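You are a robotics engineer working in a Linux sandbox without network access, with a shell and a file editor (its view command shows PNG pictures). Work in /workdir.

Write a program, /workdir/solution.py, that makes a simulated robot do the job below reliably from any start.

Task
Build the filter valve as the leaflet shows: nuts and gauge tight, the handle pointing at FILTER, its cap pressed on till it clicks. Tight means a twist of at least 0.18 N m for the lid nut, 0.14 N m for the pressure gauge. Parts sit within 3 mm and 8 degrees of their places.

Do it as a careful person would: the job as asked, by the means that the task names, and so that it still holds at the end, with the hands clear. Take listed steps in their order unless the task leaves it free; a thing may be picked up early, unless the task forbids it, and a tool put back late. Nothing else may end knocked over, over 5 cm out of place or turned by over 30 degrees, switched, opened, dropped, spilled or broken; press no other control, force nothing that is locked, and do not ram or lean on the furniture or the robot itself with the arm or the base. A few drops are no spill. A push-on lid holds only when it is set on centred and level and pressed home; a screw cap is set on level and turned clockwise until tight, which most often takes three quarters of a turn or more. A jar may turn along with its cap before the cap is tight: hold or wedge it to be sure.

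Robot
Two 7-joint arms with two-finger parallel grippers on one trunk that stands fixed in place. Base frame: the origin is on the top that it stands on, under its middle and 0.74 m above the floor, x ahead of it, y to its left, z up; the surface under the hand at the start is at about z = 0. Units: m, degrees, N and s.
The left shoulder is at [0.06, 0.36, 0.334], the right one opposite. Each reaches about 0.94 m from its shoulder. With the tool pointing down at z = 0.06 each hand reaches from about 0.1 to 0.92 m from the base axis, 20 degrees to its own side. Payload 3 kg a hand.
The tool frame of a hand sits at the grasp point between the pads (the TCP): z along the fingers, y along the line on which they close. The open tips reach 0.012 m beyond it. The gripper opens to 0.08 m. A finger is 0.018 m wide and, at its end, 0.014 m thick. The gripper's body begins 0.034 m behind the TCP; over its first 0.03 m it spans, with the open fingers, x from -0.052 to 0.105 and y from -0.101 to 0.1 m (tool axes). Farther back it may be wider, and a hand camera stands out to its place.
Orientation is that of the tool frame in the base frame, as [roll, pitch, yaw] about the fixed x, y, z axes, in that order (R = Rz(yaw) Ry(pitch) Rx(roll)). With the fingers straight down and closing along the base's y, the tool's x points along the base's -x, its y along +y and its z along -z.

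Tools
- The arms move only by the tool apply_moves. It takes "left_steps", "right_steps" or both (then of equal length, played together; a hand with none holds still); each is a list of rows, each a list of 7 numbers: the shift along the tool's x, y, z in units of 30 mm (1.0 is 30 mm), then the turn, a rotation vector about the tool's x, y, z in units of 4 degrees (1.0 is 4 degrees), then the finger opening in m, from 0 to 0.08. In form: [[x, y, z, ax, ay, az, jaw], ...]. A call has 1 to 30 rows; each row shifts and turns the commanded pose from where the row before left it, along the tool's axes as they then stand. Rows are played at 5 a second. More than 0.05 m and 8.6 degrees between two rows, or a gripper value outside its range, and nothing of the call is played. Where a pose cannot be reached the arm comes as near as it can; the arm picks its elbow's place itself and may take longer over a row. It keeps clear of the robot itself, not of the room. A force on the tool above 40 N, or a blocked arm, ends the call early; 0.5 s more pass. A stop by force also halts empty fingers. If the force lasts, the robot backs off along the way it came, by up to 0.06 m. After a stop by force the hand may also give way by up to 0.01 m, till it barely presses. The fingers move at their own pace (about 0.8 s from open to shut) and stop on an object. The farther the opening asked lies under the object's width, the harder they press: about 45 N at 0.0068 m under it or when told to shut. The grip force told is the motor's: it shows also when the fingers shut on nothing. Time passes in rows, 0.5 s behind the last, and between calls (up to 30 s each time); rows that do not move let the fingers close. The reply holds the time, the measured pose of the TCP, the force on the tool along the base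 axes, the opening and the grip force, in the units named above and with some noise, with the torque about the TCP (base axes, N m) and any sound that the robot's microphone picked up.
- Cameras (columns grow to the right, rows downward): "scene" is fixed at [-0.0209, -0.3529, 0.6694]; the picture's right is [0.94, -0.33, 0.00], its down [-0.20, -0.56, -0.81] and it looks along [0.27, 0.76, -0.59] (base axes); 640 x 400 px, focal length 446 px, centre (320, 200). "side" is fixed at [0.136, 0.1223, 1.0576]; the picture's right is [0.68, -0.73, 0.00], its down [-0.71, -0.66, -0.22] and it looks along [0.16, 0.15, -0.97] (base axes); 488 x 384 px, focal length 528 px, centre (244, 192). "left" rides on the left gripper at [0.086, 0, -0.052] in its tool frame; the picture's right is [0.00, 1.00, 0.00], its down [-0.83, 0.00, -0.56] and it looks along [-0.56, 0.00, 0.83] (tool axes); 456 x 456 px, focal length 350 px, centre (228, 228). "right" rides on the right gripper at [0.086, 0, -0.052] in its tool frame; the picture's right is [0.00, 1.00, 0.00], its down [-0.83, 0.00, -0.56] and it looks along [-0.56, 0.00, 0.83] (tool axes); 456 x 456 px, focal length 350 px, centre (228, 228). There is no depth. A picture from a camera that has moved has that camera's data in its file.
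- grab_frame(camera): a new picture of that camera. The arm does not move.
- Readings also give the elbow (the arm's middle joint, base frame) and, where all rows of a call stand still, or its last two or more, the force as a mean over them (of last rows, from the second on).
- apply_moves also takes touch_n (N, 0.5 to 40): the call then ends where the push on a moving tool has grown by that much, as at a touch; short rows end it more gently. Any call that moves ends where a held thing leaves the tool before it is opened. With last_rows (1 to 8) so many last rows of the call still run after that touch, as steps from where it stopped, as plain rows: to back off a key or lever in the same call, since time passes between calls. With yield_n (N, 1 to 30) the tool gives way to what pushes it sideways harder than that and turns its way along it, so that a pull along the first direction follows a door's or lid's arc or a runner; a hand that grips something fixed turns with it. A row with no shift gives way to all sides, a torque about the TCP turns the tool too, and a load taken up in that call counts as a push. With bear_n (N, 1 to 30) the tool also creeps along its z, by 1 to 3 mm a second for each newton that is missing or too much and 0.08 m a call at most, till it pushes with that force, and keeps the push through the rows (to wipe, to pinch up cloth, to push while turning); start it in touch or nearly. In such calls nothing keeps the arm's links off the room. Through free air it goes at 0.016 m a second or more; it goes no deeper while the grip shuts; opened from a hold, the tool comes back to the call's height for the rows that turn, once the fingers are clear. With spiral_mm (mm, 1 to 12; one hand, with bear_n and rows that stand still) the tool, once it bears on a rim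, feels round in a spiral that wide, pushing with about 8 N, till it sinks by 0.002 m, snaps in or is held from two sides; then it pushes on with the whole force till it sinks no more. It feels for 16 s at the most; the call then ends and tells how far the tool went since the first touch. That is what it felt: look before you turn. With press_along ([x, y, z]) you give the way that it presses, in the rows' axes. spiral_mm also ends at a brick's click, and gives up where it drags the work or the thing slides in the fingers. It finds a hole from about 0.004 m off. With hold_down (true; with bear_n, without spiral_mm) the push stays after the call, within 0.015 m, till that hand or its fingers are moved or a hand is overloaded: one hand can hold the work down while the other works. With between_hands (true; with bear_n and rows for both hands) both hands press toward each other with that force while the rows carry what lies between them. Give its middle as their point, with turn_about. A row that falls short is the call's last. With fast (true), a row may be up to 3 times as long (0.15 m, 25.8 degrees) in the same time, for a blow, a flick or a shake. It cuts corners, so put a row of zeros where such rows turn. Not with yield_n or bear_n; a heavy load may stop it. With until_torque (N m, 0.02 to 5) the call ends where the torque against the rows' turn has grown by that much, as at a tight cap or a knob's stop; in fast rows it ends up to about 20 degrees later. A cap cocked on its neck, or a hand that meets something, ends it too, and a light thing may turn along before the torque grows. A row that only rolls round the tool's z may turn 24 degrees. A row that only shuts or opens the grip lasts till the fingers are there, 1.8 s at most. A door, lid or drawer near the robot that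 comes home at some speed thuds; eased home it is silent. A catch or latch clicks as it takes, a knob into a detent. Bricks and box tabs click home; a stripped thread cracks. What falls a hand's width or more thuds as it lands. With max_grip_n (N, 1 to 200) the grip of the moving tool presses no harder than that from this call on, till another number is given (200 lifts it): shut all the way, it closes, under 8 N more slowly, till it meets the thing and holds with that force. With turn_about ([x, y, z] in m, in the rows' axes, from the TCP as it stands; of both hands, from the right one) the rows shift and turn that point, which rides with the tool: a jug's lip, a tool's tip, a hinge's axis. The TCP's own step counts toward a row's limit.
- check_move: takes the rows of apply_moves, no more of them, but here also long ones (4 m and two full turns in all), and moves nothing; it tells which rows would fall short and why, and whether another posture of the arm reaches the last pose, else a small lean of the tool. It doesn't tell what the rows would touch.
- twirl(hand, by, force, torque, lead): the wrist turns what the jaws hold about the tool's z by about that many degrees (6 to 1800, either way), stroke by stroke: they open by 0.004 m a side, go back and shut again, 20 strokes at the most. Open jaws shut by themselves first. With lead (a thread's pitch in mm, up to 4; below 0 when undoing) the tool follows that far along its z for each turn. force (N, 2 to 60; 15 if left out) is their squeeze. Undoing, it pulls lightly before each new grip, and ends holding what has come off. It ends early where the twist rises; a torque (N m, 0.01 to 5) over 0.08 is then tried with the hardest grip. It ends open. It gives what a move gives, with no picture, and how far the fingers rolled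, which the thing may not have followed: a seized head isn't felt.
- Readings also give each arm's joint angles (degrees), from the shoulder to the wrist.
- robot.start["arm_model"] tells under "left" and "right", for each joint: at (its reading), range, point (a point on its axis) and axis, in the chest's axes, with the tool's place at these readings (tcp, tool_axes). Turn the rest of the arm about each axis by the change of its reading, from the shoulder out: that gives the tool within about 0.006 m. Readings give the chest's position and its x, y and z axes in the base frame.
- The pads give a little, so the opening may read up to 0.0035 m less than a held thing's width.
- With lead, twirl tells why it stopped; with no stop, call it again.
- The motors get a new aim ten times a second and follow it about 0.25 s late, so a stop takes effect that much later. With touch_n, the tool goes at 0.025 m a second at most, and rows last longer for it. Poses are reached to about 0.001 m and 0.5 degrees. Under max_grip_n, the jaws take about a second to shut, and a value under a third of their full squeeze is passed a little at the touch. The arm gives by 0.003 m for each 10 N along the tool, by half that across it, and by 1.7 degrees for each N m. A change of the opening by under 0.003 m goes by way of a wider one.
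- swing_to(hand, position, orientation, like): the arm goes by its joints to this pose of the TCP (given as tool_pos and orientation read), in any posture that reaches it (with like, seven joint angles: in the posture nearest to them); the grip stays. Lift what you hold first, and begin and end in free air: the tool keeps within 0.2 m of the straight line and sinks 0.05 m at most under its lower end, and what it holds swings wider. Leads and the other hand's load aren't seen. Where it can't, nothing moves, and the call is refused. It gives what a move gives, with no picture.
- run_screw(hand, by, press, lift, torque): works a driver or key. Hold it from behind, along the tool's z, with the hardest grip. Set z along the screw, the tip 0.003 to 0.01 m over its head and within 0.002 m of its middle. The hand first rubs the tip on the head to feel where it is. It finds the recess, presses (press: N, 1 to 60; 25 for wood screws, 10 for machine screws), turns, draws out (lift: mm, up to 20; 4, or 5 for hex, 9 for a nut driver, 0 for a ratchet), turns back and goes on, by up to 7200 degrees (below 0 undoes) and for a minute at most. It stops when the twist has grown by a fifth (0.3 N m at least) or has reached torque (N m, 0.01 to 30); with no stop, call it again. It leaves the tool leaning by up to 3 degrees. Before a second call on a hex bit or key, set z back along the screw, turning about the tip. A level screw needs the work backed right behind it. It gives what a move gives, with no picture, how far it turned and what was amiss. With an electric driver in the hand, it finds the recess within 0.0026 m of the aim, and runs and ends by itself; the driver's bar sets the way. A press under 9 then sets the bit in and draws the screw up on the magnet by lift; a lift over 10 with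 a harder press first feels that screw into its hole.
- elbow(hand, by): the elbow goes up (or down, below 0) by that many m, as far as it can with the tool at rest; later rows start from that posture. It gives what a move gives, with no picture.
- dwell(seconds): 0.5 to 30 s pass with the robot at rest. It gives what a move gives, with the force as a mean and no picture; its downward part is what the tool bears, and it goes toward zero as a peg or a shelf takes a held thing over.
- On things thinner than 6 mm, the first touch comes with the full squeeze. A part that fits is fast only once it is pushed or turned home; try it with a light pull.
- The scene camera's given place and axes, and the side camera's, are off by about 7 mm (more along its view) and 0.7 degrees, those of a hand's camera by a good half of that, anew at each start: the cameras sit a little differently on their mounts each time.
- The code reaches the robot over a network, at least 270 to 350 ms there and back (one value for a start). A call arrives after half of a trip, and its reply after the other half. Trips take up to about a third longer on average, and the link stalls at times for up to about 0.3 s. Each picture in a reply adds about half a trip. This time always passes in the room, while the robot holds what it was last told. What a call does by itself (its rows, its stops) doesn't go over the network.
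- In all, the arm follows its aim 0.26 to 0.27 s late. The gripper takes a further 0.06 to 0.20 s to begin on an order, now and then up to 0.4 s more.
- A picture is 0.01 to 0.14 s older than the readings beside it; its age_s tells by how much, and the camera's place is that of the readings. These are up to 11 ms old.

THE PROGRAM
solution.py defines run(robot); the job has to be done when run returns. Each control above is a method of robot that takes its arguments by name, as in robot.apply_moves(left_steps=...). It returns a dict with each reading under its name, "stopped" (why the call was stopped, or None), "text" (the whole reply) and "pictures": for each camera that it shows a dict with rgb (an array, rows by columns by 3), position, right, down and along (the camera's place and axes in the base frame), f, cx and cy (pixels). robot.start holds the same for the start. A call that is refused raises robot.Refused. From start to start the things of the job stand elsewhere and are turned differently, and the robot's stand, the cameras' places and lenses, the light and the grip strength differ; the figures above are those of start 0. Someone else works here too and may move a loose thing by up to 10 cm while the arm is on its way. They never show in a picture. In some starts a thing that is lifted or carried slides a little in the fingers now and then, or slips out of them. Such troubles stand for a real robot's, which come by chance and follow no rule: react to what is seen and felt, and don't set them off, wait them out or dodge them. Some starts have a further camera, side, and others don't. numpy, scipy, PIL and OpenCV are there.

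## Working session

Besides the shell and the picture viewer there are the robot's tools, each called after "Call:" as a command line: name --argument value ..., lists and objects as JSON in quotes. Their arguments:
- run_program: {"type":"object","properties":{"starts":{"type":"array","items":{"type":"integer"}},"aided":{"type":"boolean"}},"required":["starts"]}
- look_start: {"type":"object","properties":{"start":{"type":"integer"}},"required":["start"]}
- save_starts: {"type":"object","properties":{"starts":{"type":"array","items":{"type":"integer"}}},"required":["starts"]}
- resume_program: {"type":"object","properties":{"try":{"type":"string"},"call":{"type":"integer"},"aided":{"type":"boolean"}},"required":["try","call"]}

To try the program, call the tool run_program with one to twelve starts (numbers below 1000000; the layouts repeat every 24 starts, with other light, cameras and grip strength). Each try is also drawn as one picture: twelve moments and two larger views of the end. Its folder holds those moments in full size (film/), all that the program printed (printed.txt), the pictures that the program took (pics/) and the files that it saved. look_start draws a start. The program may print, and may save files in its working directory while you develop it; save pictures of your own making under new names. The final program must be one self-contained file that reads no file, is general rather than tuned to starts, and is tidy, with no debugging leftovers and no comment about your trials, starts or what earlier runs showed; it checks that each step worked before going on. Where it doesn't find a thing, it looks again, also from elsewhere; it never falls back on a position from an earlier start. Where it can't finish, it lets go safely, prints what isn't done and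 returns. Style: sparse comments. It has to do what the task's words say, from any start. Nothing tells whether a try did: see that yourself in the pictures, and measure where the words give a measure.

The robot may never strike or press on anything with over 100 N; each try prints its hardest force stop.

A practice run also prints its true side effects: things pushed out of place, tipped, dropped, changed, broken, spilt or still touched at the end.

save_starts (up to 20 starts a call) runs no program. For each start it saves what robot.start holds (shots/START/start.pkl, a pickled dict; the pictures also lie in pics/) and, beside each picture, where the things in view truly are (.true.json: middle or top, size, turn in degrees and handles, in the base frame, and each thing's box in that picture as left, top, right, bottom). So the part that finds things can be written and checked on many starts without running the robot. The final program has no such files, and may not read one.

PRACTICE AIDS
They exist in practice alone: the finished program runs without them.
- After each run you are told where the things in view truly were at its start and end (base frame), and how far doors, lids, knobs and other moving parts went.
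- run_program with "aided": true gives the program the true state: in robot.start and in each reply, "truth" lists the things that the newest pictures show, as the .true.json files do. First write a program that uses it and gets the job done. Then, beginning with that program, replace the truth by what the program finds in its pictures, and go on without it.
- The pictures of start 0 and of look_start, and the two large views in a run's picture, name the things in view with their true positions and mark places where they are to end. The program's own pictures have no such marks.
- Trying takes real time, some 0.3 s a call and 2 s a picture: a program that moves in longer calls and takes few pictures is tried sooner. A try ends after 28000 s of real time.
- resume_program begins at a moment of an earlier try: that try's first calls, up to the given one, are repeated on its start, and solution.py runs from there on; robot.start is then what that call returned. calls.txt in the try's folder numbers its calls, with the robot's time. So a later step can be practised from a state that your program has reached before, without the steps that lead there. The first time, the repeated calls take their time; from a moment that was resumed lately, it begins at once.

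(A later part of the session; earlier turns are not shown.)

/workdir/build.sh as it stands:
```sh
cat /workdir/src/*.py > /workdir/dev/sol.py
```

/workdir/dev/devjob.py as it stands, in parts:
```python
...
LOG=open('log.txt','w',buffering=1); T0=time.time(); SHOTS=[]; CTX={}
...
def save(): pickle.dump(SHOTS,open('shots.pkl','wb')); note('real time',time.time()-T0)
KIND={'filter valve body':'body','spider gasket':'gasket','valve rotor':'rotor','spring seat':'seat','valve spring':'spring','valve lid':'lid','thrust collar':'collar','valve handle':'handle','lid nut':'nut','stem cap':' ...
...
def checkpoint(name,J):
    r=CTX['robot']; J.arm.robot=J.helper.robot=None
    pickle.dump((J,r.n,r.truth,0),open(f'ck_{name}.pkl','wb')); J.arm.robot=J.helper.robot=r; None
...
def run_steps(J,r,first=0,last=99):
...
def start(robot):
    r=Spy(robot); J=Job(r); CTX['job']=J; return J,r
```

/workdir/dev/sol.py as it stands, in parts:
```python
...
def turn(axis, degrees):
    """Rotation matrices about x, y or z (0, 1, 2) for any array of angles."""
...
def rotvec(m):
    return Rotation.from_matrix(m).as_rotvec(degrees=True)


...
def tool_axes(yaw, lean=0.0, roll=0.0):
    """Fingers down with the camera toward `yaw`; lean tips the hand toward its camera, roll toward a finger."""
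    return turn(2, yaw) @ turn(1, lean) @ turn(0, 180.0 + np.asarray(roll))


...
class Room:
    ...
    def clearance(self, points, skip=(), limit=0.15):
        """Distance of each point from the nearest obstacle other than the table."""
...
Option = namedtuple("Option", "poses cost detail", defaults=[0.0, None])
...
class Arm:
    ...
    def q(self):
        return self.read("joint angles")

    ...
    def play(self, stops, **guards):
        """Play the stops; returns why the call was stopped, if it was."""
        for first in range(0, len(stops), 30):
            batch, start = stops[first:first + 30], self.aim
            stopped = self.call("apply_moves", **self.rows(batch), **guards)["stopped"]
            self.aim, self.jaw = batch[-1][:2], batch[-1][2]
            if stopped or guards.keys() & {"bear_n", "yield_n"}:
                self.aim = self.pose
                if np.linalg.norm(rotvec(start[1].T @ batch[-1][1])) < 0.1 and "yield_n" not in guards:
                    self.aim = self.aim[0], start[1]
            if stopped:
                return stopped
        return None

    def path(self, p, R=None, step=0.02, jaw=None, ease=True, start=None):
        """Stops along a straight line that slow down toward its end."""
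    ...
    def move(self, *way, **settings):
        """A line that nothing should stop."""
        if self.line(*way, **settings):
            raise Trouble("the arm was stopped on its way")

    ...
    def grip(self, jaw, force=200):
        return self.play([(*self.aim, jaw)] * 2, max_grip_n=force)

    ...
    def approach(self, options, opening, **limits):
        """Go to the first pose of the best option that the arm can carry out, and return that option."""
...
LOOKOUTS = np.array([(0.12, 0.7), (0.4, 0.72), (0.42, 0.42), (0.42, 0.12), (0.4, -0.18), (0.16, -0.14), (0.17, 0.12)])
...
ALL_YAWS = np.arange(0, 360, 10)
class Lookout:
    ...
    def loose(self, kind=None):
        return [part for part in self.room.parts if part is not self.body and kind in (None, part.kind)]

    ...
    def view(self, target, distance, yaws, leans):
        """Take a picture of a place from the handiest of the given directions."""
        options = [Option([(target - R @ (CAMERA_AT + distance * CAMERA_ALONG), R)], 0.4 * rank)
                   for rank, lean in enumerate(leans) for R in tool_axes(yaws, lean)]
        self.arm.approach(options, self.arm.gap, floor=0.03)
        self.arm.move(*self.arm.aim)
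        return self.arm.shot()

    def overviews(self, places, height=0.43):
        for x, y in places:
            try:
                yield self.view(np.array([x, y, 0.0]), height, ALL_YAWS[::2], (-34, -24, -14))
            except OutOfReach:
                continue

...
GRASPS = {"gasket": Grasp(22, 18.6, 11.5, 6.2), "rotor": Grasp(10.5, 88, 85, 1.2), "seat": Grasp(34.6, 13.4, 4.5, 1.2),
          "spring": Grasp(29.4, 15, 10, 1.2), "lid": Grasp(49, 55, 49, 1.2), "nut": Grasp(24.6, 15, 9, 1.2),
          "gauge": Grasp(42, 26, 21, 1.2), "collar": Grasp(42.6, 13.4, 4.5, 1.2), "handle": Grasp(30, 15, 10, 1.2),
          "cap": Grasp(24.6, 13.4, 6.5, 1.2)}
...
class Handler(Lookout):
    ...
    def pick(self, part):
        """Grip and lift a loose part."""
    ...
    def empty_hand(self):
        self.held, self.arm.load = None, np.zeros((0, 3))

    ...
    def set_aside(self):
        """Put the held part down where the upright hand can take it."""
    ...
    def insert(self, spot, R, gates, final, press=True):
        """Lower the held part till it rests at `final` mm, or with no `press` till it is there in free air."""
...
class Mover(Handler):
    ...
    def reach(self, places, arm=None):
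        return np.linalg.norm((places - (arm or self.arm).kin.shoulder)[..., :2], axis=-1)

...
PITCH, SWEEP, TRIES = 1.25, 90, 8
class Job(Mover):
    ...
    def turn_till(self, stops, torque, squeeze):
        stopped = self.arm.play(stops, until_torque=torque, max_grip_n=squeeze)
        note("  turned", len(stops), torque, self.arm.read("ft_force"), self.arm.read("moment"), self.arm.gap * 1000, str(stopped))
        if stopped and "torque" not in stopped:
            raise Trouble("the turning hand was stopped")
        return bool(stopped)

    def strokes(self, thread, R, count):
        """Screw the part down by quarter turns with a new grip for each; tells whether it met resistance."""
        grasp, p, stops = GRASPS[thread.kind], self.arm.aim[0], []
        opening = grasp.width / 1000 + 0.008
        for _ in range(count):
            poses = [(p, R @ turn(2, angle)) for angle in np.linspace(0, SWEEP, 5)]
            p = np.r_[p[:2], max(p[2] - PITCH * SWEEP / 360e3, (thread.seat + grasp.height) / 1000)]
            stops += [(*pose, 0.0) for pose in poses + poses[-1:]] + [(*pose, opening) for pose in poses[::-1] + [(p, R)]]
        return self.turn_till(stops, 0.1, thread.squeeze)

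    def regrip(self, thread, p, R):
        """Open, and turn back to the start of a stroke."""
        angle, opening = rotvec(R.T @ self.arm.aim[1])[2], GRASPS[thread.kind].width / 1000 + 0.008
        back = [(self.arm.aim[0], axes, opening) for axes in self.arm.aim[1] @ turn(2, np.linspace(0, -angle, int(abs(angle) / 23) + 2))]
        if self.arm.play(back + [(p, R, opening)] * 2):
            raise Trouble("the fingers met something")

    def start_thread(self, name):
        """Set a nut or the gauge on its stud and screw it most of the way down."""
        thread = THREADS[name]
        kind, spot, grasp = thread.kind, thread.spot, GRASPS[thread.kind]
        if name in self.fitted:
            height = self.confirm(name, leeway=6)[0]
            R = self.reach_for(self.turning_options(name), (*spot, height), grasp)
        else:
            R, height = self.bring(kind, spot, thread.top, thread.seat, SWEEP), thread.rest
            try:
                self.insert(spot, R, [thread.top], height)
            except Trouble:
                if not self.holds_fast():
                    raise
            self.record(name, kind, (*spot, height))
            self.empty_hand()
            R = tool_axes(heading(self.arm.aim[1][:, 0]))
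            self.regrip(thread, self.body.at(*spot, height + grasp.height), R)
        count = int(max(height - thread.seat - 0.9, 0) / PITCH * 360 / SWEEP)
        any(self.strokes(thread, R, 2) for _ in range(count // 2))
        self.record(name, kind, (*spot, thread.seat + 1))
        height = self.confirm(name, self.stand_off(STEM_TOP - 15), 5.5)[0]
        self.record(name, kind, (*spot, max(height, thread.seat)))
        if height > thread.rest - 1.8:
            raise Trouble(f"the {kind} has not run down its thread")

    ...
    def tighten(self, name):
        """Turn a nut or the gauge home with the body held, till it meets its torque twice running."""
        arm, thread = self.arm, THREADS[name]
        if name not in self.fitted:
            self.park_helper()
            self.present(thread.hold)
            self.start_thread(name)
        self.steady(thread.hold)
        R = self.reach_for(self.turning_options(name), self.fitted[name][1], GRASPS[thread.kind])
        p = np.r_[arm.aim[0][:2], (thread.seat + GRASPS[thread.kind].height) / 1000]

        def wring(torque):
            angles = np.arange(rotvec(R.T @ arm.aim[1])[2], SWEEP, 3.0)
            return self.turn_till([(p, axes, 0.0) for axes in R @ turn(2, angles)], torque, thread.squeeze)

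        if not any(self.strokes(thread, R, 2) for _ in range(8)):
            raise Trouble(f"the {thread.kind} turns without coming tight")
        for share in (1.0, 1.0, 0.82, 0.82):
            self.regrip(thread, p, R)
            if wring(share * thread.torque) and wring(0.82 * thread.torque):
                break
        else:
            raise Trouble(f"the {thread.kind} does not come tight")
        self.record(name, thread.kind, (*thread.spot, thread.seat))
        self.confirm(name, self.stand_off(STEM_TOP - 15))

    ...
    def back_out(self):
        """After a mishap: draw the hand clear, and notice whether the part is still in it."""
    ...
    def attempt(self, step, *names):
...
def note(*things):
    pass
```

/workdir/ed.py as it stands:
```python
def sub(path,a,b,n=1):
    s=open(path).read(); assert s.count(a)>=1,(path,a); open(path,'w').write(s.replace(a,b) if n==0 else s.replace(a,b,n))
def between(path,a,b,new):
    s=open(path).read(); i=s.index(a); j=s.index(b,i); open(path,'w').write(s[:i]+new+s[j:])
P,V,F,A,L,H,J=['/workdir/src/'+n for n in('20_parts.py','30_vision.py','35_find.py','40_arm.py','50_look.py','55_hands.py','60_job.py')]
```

Call:
run_program --starts '[8]'

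```text
start 8: the program ran to its end; ended at 77 s after 37 calls; force stops 0; side effects: none; picture: runs/028_start8/film.png
truly, at the start (base frame, m): filter valve body middle [0.366, 0.585, 0.041], turned -88.0 degrees; spider gasket middle [0.265, 0.414, 0.009], turned -84.0 degrees; valve rotor middle [0.171, 0.179, 0.05], turned -69.0 degrees; spring seat middle [0.361, 0.783, 0.004], turned 115.0 degrees; spring seat middle [0.192, 0.604, 0.004], turned -53.0 degrees; valve spring middle [0.433, 0.452, 0.01], turned -15.0 degrees; valve lid middle [0.367, 0.181, 0.028], turned 109.0 degrees; thrust collar middle [0.065, 0.475, 0.004], turned -89.0 degrees; valve handle middle [0.52, 0.464, 0.009], turned -176.0 degrees; lid nut middle [0.381, 0.443, 0.008], turned -76.0 degrees; lid nut middle [0.51, 0.338, 0.008], turned -74.0 degrees; lid nut middle [0.407, 0.391, 0.008], turned -175.0 degrees; lid nut middle [0.391, 0.348, 0.008], turned -79.0 degrees; stem cap middle [0.206, 0.527, 0.006], turned 96.0 degrees; pressure gauge middle [0.445, 0.777, 0.015], turned 92.0 degrees; carton of backwash hose middle [0.655, -0.05, 0.04], turned -92.0 degrees
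truly, at the end (base frame, m): filter valve body middle [0.323, 0.502, 0.041], turned -149.0 degrees; spider gasket middle [0.233, 0.385, 0.009], turned -62.0 degrees; spring seat middle [0.361, 0.783, 0.004], turned 115.0 degrees; spring seat middle [0.192, 0.604, 0.004], turned -53.0 degrees; valve spring middle [0.43, 0.435, 0.01], turned 8.0 degrees; valve lid middle [0.367, 0.181, 0.028], turned 109.0 degrees; thrust collar middle [0.065, 0.475, 0.004], turned -89.0 degrees; valve handle middle [0.52, 0.464, 0.009], turned -176.0 degrees; lid nut middle [0.312, 0.41, 0.008], turned -129.0 degrees; lid nut middle [0.51, 0.338, 0.008], turned -74.0 degrees; lid nut middle [0.407, 0.391, 0.008], turned -175.0 degrees; lid nut middle [0.391, 0.348, 0.008], turned -79.0 degrees; stem cap middle [0.206, 0.527, 0.006], turned 96.0 degrees; pressure gauge middle [0.445, 0.777, 0.015], turned 92.0 degrees; yellow brush ring middle [0.26, -0.75, 0.009], turned -35.0 degrees; blue brush ring middle [0.36, -0.75, 0.009], turned -46.0 degrees
60 stopped in row 15 (left hand): the torque grew by the amount asked; the commanded pose is now the measured one 4.399999999999999 0.0216 [-0.17  0.04 -0.1 ] [ 0. -0.  1.]
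60 stopped in row 18 (left hand): the torque grew by the amount asked; the commanded pose is now the measured one 5.799999999999997 0.0213 [ 0.23 -0.18 -0.12] [ 0. -0. 56.]
-60 stopped in row 14 (left hand): the torque grew by the amount asked; the commanded pose is now the measured one 4.5 0.0217 [ 0.05 -0.07  0.07] [ 0. -0. 56.]
60 stopped in row 15 (left hand): the torque grew by the amount asked; the commanded pose is now the measured one 4.5 0.0214 [-0.06 -0.02 -0.02] [ 0. -0. 57.]
```

```bash
cd /workdir && cat > e.py <<'EOF'
from ed import *
sub(A,'''                if np.linalg.norm(rotvec(start[1].T @ batch[-1][1])) < 0.1 and "yield_n" not in guards:''',
'''                if "yield_n" not in guards and all(np.linalg.norm(rotvec(start[1].T @ stop[1])) < 0.1 for stop in batch):''')
between(J,'    def strokes(self','    def regrip(self','''    def strokes(self, thread, R, count):
        """Screw the part down by quarter turns with a new grip for each; tells whether it met resistance."""
        grasp, p, stops = GRASPS[thread.kind], self.arm.aim[0], []
        opening = grasp.width / 1000 + 0.008
        for stroke in range(1, count + 1):
            poses = [(p, R @ turn(2, angle)) for angle in np.linspace(0, SWEEP, 5)]
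            p = np.r_[p[:2], max(p[2] - PITCH * SWEEP / 360e3, (thread.seat + grasp.height) / 1000)]
            stops += [(*pose, 0.0) for pose in poses + poses[-1:]]
            # The torque stop needs a call that ends with a forward stroke.
            if stroke % 3 and stroke < count:
                stops += [(*pose, opening) for pose in poses[::-1] + [(p, R)]]
            elif self.turn_till(stops, 0.1, thread.squeeze):
                return True
            else:
                self.regrip(thread, p, R)
                stops = []
        return False

''')
sub(J,'''        count = int(max(height - thread.seat - 0.9, 0) / PITCH * 360 / SWEEP)
        any(self.strokes(thread, R, 2) for _ in range(count // 2))
''','''        self.strokes(thread, R, int(max(height - thread.seat - 0.9, 0) / PITCH * 360 / SWEEP))
''')
sub(J,"if not any(self.strokes(thread, R, 2) for _ in range(8)):","if not self.strokes(thread, R, 18):")
EOF
python e.py && sh build.sh && cat > dev/droptest.py <<'EOF'
from devjob import *
import json
def drops(robot,plan):
    J,r=start(robot); A=J.arm
    try:
        J.attempt(J.begin); checkpoint('0',J); used=[]
        for kind,tilt,h in plan:
            try:
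                part=min([p for p in J.loose(kind) if not any(p is u for u in used)],key=lambda p:-J.reach(p.p) if kind!='nut' else J.reach(p.p))
                lean=0 if tilt<=60 else -40
                g0=J.grasps
                if lean:
                    def g(part):
                        o,op=g0(part); return [x for x in o if abs(x.poses[1][1][2,0]-np.sin(np.radians(40)))<.05],op
                    J.grasps=g
                try: J.pick(part)
                finally: J.grasps=g0
                spots=J.room.grid[::3,::3].reshape(-1,3); spots=spots[(J.reach(spots)>.3)&(J.reach(spots)<.62)&(spots[:,0]>.16)&(spots[:,1]>-.1)]
                room=J.room.clearance(spots+[0,0,.004]); ks=np.argsort(-room)[:3]
                L=tilt+lean
                opts=[Option([(spots[k]+[0,0,.2],tool_axes(y,0)),(spots[k]+[0,0,.19],tool_axes(y,L/2)),(spots[k]+[0,0,h+.05],tool_axes(y,L))]) for k in ks for y in ALL_YAWS[::2]]
                o=A.approach(opts,.06); A.move(*o.poses[1]); A.move(*o.poses[2]); A.grip(.08); J.empty_hand(); A.move(*o.poses[1]); A.move(*o.poses[0])
                note('dropped',kind,tilt,o.poses[2][0],A.state.get('heard'))
                s=J.view(o.poses[2][0]*[1,1,0],.43,ALL_YAWS[::2],(-34,-24))
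                T=[t for t in r.truth if KIND.get(t['name'])==kind and not any(np.linalg.norm(np.array(t['centre'][:2])-q.p[:2])<.035 for q in J.loose(kind))]
                if not T: note('not seen'); continue
                t=T[0]; note('TRUTH',kind,json.dumps({k:t[k] for k in('centre','tilt','foot_top_z')}))
                part.p=np.r_[t['centre'][:2],0]; part.R=np.eye(3); J.room.parts.append(part); used.append(part)
                big=part.shape.radius>.04
                for yaw in (0,120,240):
                    try: J.view(np.array(t['centre']),.24 if big else .19,yaw+np.arange(-50,51,20),(-4,-14))
                    except OutOfReach: note('no view')
            except Trouble as e:
                note('TROUBLE',kind,str(e)); J.back_out()
                if J.held: J.set_aside()
        list(J.overviews(LOOKOUTS)); checkpoint('end',J)
    except Exception:
        import traceback; print(traceback.format_exc(),file=LOG)
    finally: save()
A_=[('nut',90,.04),('nut',125,.06),('cap',125,.05),('gauge',90,.05),('spring',90,.04),('rotor',60,.08),('seat',90,.05),('collar',125,.05),('handle',50,.05),('lid',90,.07),('gasket',120,.08),('nut',125,.1)]
B_=[('nut',130,.03),('cap',90,.03),('gauge',130,.05),('spring',60,.1),('rotor',110,.08),('lid',130,.08),('nut',90,.08),('gasket',60,.06),('seat',130,.08)]
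EOF
cat > solution.py <<'EOF'
import sys,os; sys.path.insert(0,'/workdir/dev')
from droptest import *
def run(robot):
    n=int(os.getcwd().split('start')[-1])
    if n==32: return drops(robot,A_)
    if n==41: return drops(robot,B_)
    run_steps(*start(robot))
EOF
cd dev && OMP_NUM_THREADS=1 python kfake.py 8; python -c "
from sol import *
print(tool_axes(0,-40)[2,0], tool_axes(0,40)[:,2])"
```

```text
8 [0.38 0.59] rotor-tilt10 rot:13/7°/21; sea:4/37°/23; MOVE[0.44 0.23] -45 MOVE[0.44 0.23] 135 collar-tilt50 col:10/3°/20; handle-tilt15 swings 171 46s
0.6427876096865393 [-6.42787610e-01 -1.22464680e-16 -7.66044443e-01]
```

```bash
cd /workdir && sed -i 's/\[0,0,h+.05\]/[0,0,max(h+.05,.12*(tilt>100))]/' dev/droptest.py && cd dev && python -c "import droptest" && rm -f log.txt
```

```text
(no output)
```

Call:
run_program --starts '[32,41,47,25]' --aided true

```text
start 32: the program ran to its end; ended at 637 s after 339 calls; force stops 0; side effects: none; picture: runs/029_start32/film.png
truly, at the start (base frame, m): filter valve body middle [0.365, 0.585, 0.041], turned -88.0 degrees; spider gasket middle [0.265, 0.414, 0.009], turned -84.0 degrees; valve rotor middle [0.171, 0.179, 0.05], turned -68.0 degrees; spring seat middle [0.36, 0.783, 0.004], turned 115.0 degrees; spring seat middle [0.192, 0.604, 0.004], turned -53.0 degrees; valve spring middle [0.433, 0.452, 0.01], turned -15.0 degrees; valve lid middle [0.367, 0.181, 0.028], turned 109.0 degrees; thrust collar middle [0.065, 0.476, 0.004], turned -89.0 degrees; valve handle middle [0.52, 0.464, 0.009], turned -176.0 degrees; lid nut middle [0.38, 0.443, 0.008], turned -76.0 degrees; lid nut middle [0.51, 0.338, 0.008], turned -74.0 degrees; lid nut middle [0.407, 0.391, 0.008],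 turned -175.0 degrees; lid nut middle [0.391, 0.348, 0.008], turned -79.0 degrees; stem cap middle [0.205, 0.527, 0.006], turned 96.0 degrees; pressure gauge middle [0.444, 0.778, 0.015], turned 92.0 degrees; carton of backwash hose middle [0.655, -0.05, 0.04], turned -92.0 degrees
truly, at the end (base frame, m): filter valve body middle [0.365, 0.585, 0.041], turned -88.0 degrees; spider gasket middle [0.118, 0.009, 0.009], turned 63.0 degrees; valve rotor middle [0.102, 0.901, 0.05], turned -104.0 degrees; spring seat middle [0.359, 0.783, 0.004], turned 114.0 degrees; spring seat middle [0.192, 0.604, 0.004], turned -53.0 degrees; valve spring middle [0.455, 0.395, 0.01], turned -5.0 degrees; valve lid middle [0.382, 0.145, 0.034], turned -149.0 degrees; thrust collar middle [0.065, 0.476, 0.004], turned -89.0 degrees; valve handle middle [0.339, -0.152, 0.009], turned 136.0 degrees; lid nut middle [0.285, 0.005, 0.012], turned 51.0 degrees; lid nut middle [0.51, 0.338, 0.008], turned -74.0 degrees; lid nut middle [0.407, 0.391, 0.008], turned -175.0 degrees; lid nut middle [0.165, 0.943, 0.012], turned -123.0 degrees; stem cap middle [0.239, 0.809, 0.006], turned -131.0 degrees; pressure gauge middle [0.394, 0.791, 0.021], turned 86.0 degrees; yellow brush ring middle [0.26, -0.75, 0.009], turned -35.0 degrees

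start 41: the program ran to its end; ended at 722 s after 388 calls; force stops 0; side effects: none; picture: runs/029_start41/film.png
truly, at the start (base frame, m): filter valve body middle [0.362, 0.592, 0.041], turned -94.0 degrees; spider gasket middle [0.281, 0.372, 0.009], turned -98.0 degrees; valve rotor middle [0.261, 0.098, 0.05], turned 111.0 degrees; spring seat middle [0.15, 0.625, 0.004], turned 32.0 degrees; spring seat middle [0.138, 0.451, 0.004], turned 132.0 degrees; valve spring middle [0.331, 0.221, 0.01], turned -81.0 degrees; valve lid middle [0.483, 0.229, 0.028], turned 86.0 degrees; thrust collar middle [0.179, 0.326, 0.004], turned 73.0 degrees; valve handle middle [0.534, 0.403, 0.009], turned 179.0 degrees; lid nut middle [0.375, 0.43, 0.008], turned -42.0 degrees; lid nut middle [0.375, 0.366, 0.008], turned -90.0 degrees; lid nut middle [0.448, 0.42, 0.008], turned -116.0 degrees; lid nut middle [0.442, 0.358, 0.008], turned 17.0 degrees; stem cap middle [0.217, 0.529, 0.006], turned -53.0 degrees; pressure gauge middle [0.39, 0.751, 0.015], turned 108.0 degrees; carton of backwash hose middle [0.655, -0.05, 0.04], turned -92.0 degrees
truly, at the end (base frame, m): filter valve body middle [0.362, 0.592, 0.041], turned -94.0 degrees; spider gasket middle [0.516, 0.72, 0.009], turned 79.0 degrees; valve rotor middle [0.369, 0.227, 0.026], turned -23.0 degrees; spring seat middle [0.068, 0.723, 0.004], turned 173.0 degrees; spring seat middle [0.138, 0.451, 0.004], turned 132.0 degrees; valve spring middle [0.158, -0.019, 0.01], turned -71.0 degrees; valve lid middle [0.32, -0.096, 0.04], turned -86.0 degrees; thrust collar middle [0.179, 0.326, 0.004], turned 73.0 degrees; valve handle middle [0.534, 0.403, 0.009], turned 179.0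 degrees; lid nut middle [0.547, 0.968, 0.012], turned 10.0 degrees; lid nut middle [0.387, -0.037, 0.008], turned -120.0 degrees; lid nut middle [0.448, 0.42, 0.008], turned -116.0 degrees; lid nut middle [0.442, 0.358, 0.008], turned 17.0 degrees; stem cap middle [0.24, 0.761, 0.012], turned 58.0 degrees; pressure gauge middle [0.363, 0.835, 0.015], turned -35.0 degrees; yellow brush ring middle [0.26, -0.75, 0.009], turned -35.0 degrees

start 47: the program ran to its end; ended at 2155 s after 952 calls; force stops 16, the hardest at 65 N; side effects: none; picture: runs/029_start47/film.png
truly, at the start (base frame, m): filter valve body middle [0.236, 0.17, 0.041], turned 170.0 degrees; spider gasket middle [-0.019, -0.134, 0.009], turned 96.0 degrees; valve rotor middle [0.193, -0.345, 0.05], turned 162.0 degrees; spring seat middle [0.148, -0.007, 0.004], turned 76.0 degrees; spring seat middle [0.21, -0.155, 0.004], turned 139.0 degrees; valve spring middle [0.246, 0.009, 0.01], turned -30.0 degrees; valve lid middle [0.36, -0.318, 0.028], turned -8.0 degrees; thrust collar middle [0.211, -0.084, 0.004], turned -42.0 degrees; valve handle middle [0.402, -0.07, 0.009], turned 160.0 degrees; lid nut middle [0.323, -0.015, 0.008], turned -100.0 degrees; lid nut middle [0.13, -0.21, 0.008], turned 40.0 degrees; lid nut middle [0.291, -0.105, 0.008], turned -66.0 degrees; lid nut middle [0.306, -0.163, 0.008], turned -114.0 degrees; stem cap middle [0.084, -0.123, 0.006], turned -107.0 degrees; pressure gauge middle [0.399, 0.162, 0.015], turned 82.0 degrees; carton of filter cartridges middle [0.555, 0.31, 0.06], turned -87.0 degrees
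truly, at the end (base frame, m): filter valve body middle [0.243, -0.129, 0.041], turned -146.0 degrees; spider gasket middle [0.248, -0.137, 0.053], turned 142.0 degrees; valve rotor middle [0.248, -0.137, 0.099], turned -146.0 degrees; spring seat middle [0.249, -0.137, 0.077], turned -174.0 degrees; spring seat middle [0.248, -0.137, 0.104], turned -41.0 degrees; valve spring middle [0.25, -0.138, 0.09], turned -62.0 degrees; valve lid middle [0.25, -0.14, 0.088], turned -146.0 degrees; thrust collar middle [0.248, -0.137, 0.12], turned 59.0 degrees; valve handle middle [0.263, -0.159, 0.133], turned -146.0 degrees; lid nut middle [0.317, -0.157, 0.082], turned -17.0 degrees; lid nut middle [0.241, -0.208, 0.082], turned -113.0 degrees; lid nut middle [0.176, -0.136, 0.082], turned 98.0 degrees; lid nut middle [0.274, -0.07, 0.082], turned 30.0 degrees; stem cap middle [0.248, -0.137, 0.149], turned -56.0 degrees; pressure gauge middle [0.191, -0.052, 0.077], turned -168.0 degrees; filter valve leaflet middle [0.564, -0.1, 0.133], turned -90.0 degrees

start 25: the program ran to its end; ended at 2055 s after 902 calls; force stops 6, the hardest at 46 N; side effects: none; picture: runs/029_start25/film.png
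truly, at the start (base frame, m): filter valve body middle [0.308, 0.571, 0.041], turned -89.0 degrees; spider gasket middle [0.208, 0.39, 0.009], turned -70.0 degrees; valve rotor middle [0.151, 0.222, 0.05], turned 158.0 degrees; spring seat middle [0.253, 0.714, 0.004], turned -30.0 degrees; spring seat middle [0.065, 0.475, 0.004], turned 63.0 degrees; valve spring middle [0.32, 0.262, 0.01], turned -100.0 degrees; valve lid middle [0.346, 0.15, 0.028], turned -93.0 degrees; thrust collar middle [0.106, 0.596, 0.004], turned -129.0 degrees; valve handle middle [0.459, 0.357, 0.009], turned 1.0 degrees; lid nut middle [0.469, 0.499, 0.008], turned -29.0 degrees; lid nut middle [0.307, 0.393, 0.008], turned -96.0 degrees; lid nut middle [0.385, 0.391, 0.008], turned 165.0 degrees; lid nut middle [0.451, 0.449, 0.008], turned -82.0 degrees; stem cap middle [0.238, 0.776, 0.006], turned 81.0 degrees; pressure gauge middle [0.426, 0.771, 0.015], turned -137.0 degrees; carton of backwash hose middle [0.605, -0.05, 0.04], turned -92.0 degrees
truly, at the end (base frame, m): filter valve body middle [0.3, 0.047, 0.041], turned 164.0 degrees; valve rotor middle [0.297, 0.038, 0.099], turned -15.0 degrees; spring seat middle [0.297, 0.037, 0.077], turned -115.0 degrees; valve spring middle [0.297, 0.036, 0.09], turned 110.0 degrees; valve lid middle [0.296, 0.034, 0.088], turned 164.0 degrees; thrust collar middle [0.106, 0.596, 0.004], turned -129.0 degrees; valve handle middle [0.459, 0.357, 0.009], turned 1.0 degrees; lid nut middle [0.327, -0.027, 0.082], turned 49.0 degrees; lid nut middle [0.252, 0.094, 0.083], turned 168.0 degrees; lid nut middle [0.365, 0.062, 0.082], turned -93.0 degrees; lid nut middle [0.238, -0.002, 0.082], turned -32.0 degrees; stem cap middle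 [0.238, 0.776, 0.006], turned 81.0 degrees; pressure gauge middle [0.426, 0.771, 0.015], turned -137.0 degrees; filter valve leaflet middle [0.611, 0.375, 0.133], turned -91.0 degrees; carton of backwash hose middle [0.605, -0.05, 0.04], turned -92.0 degrees
```

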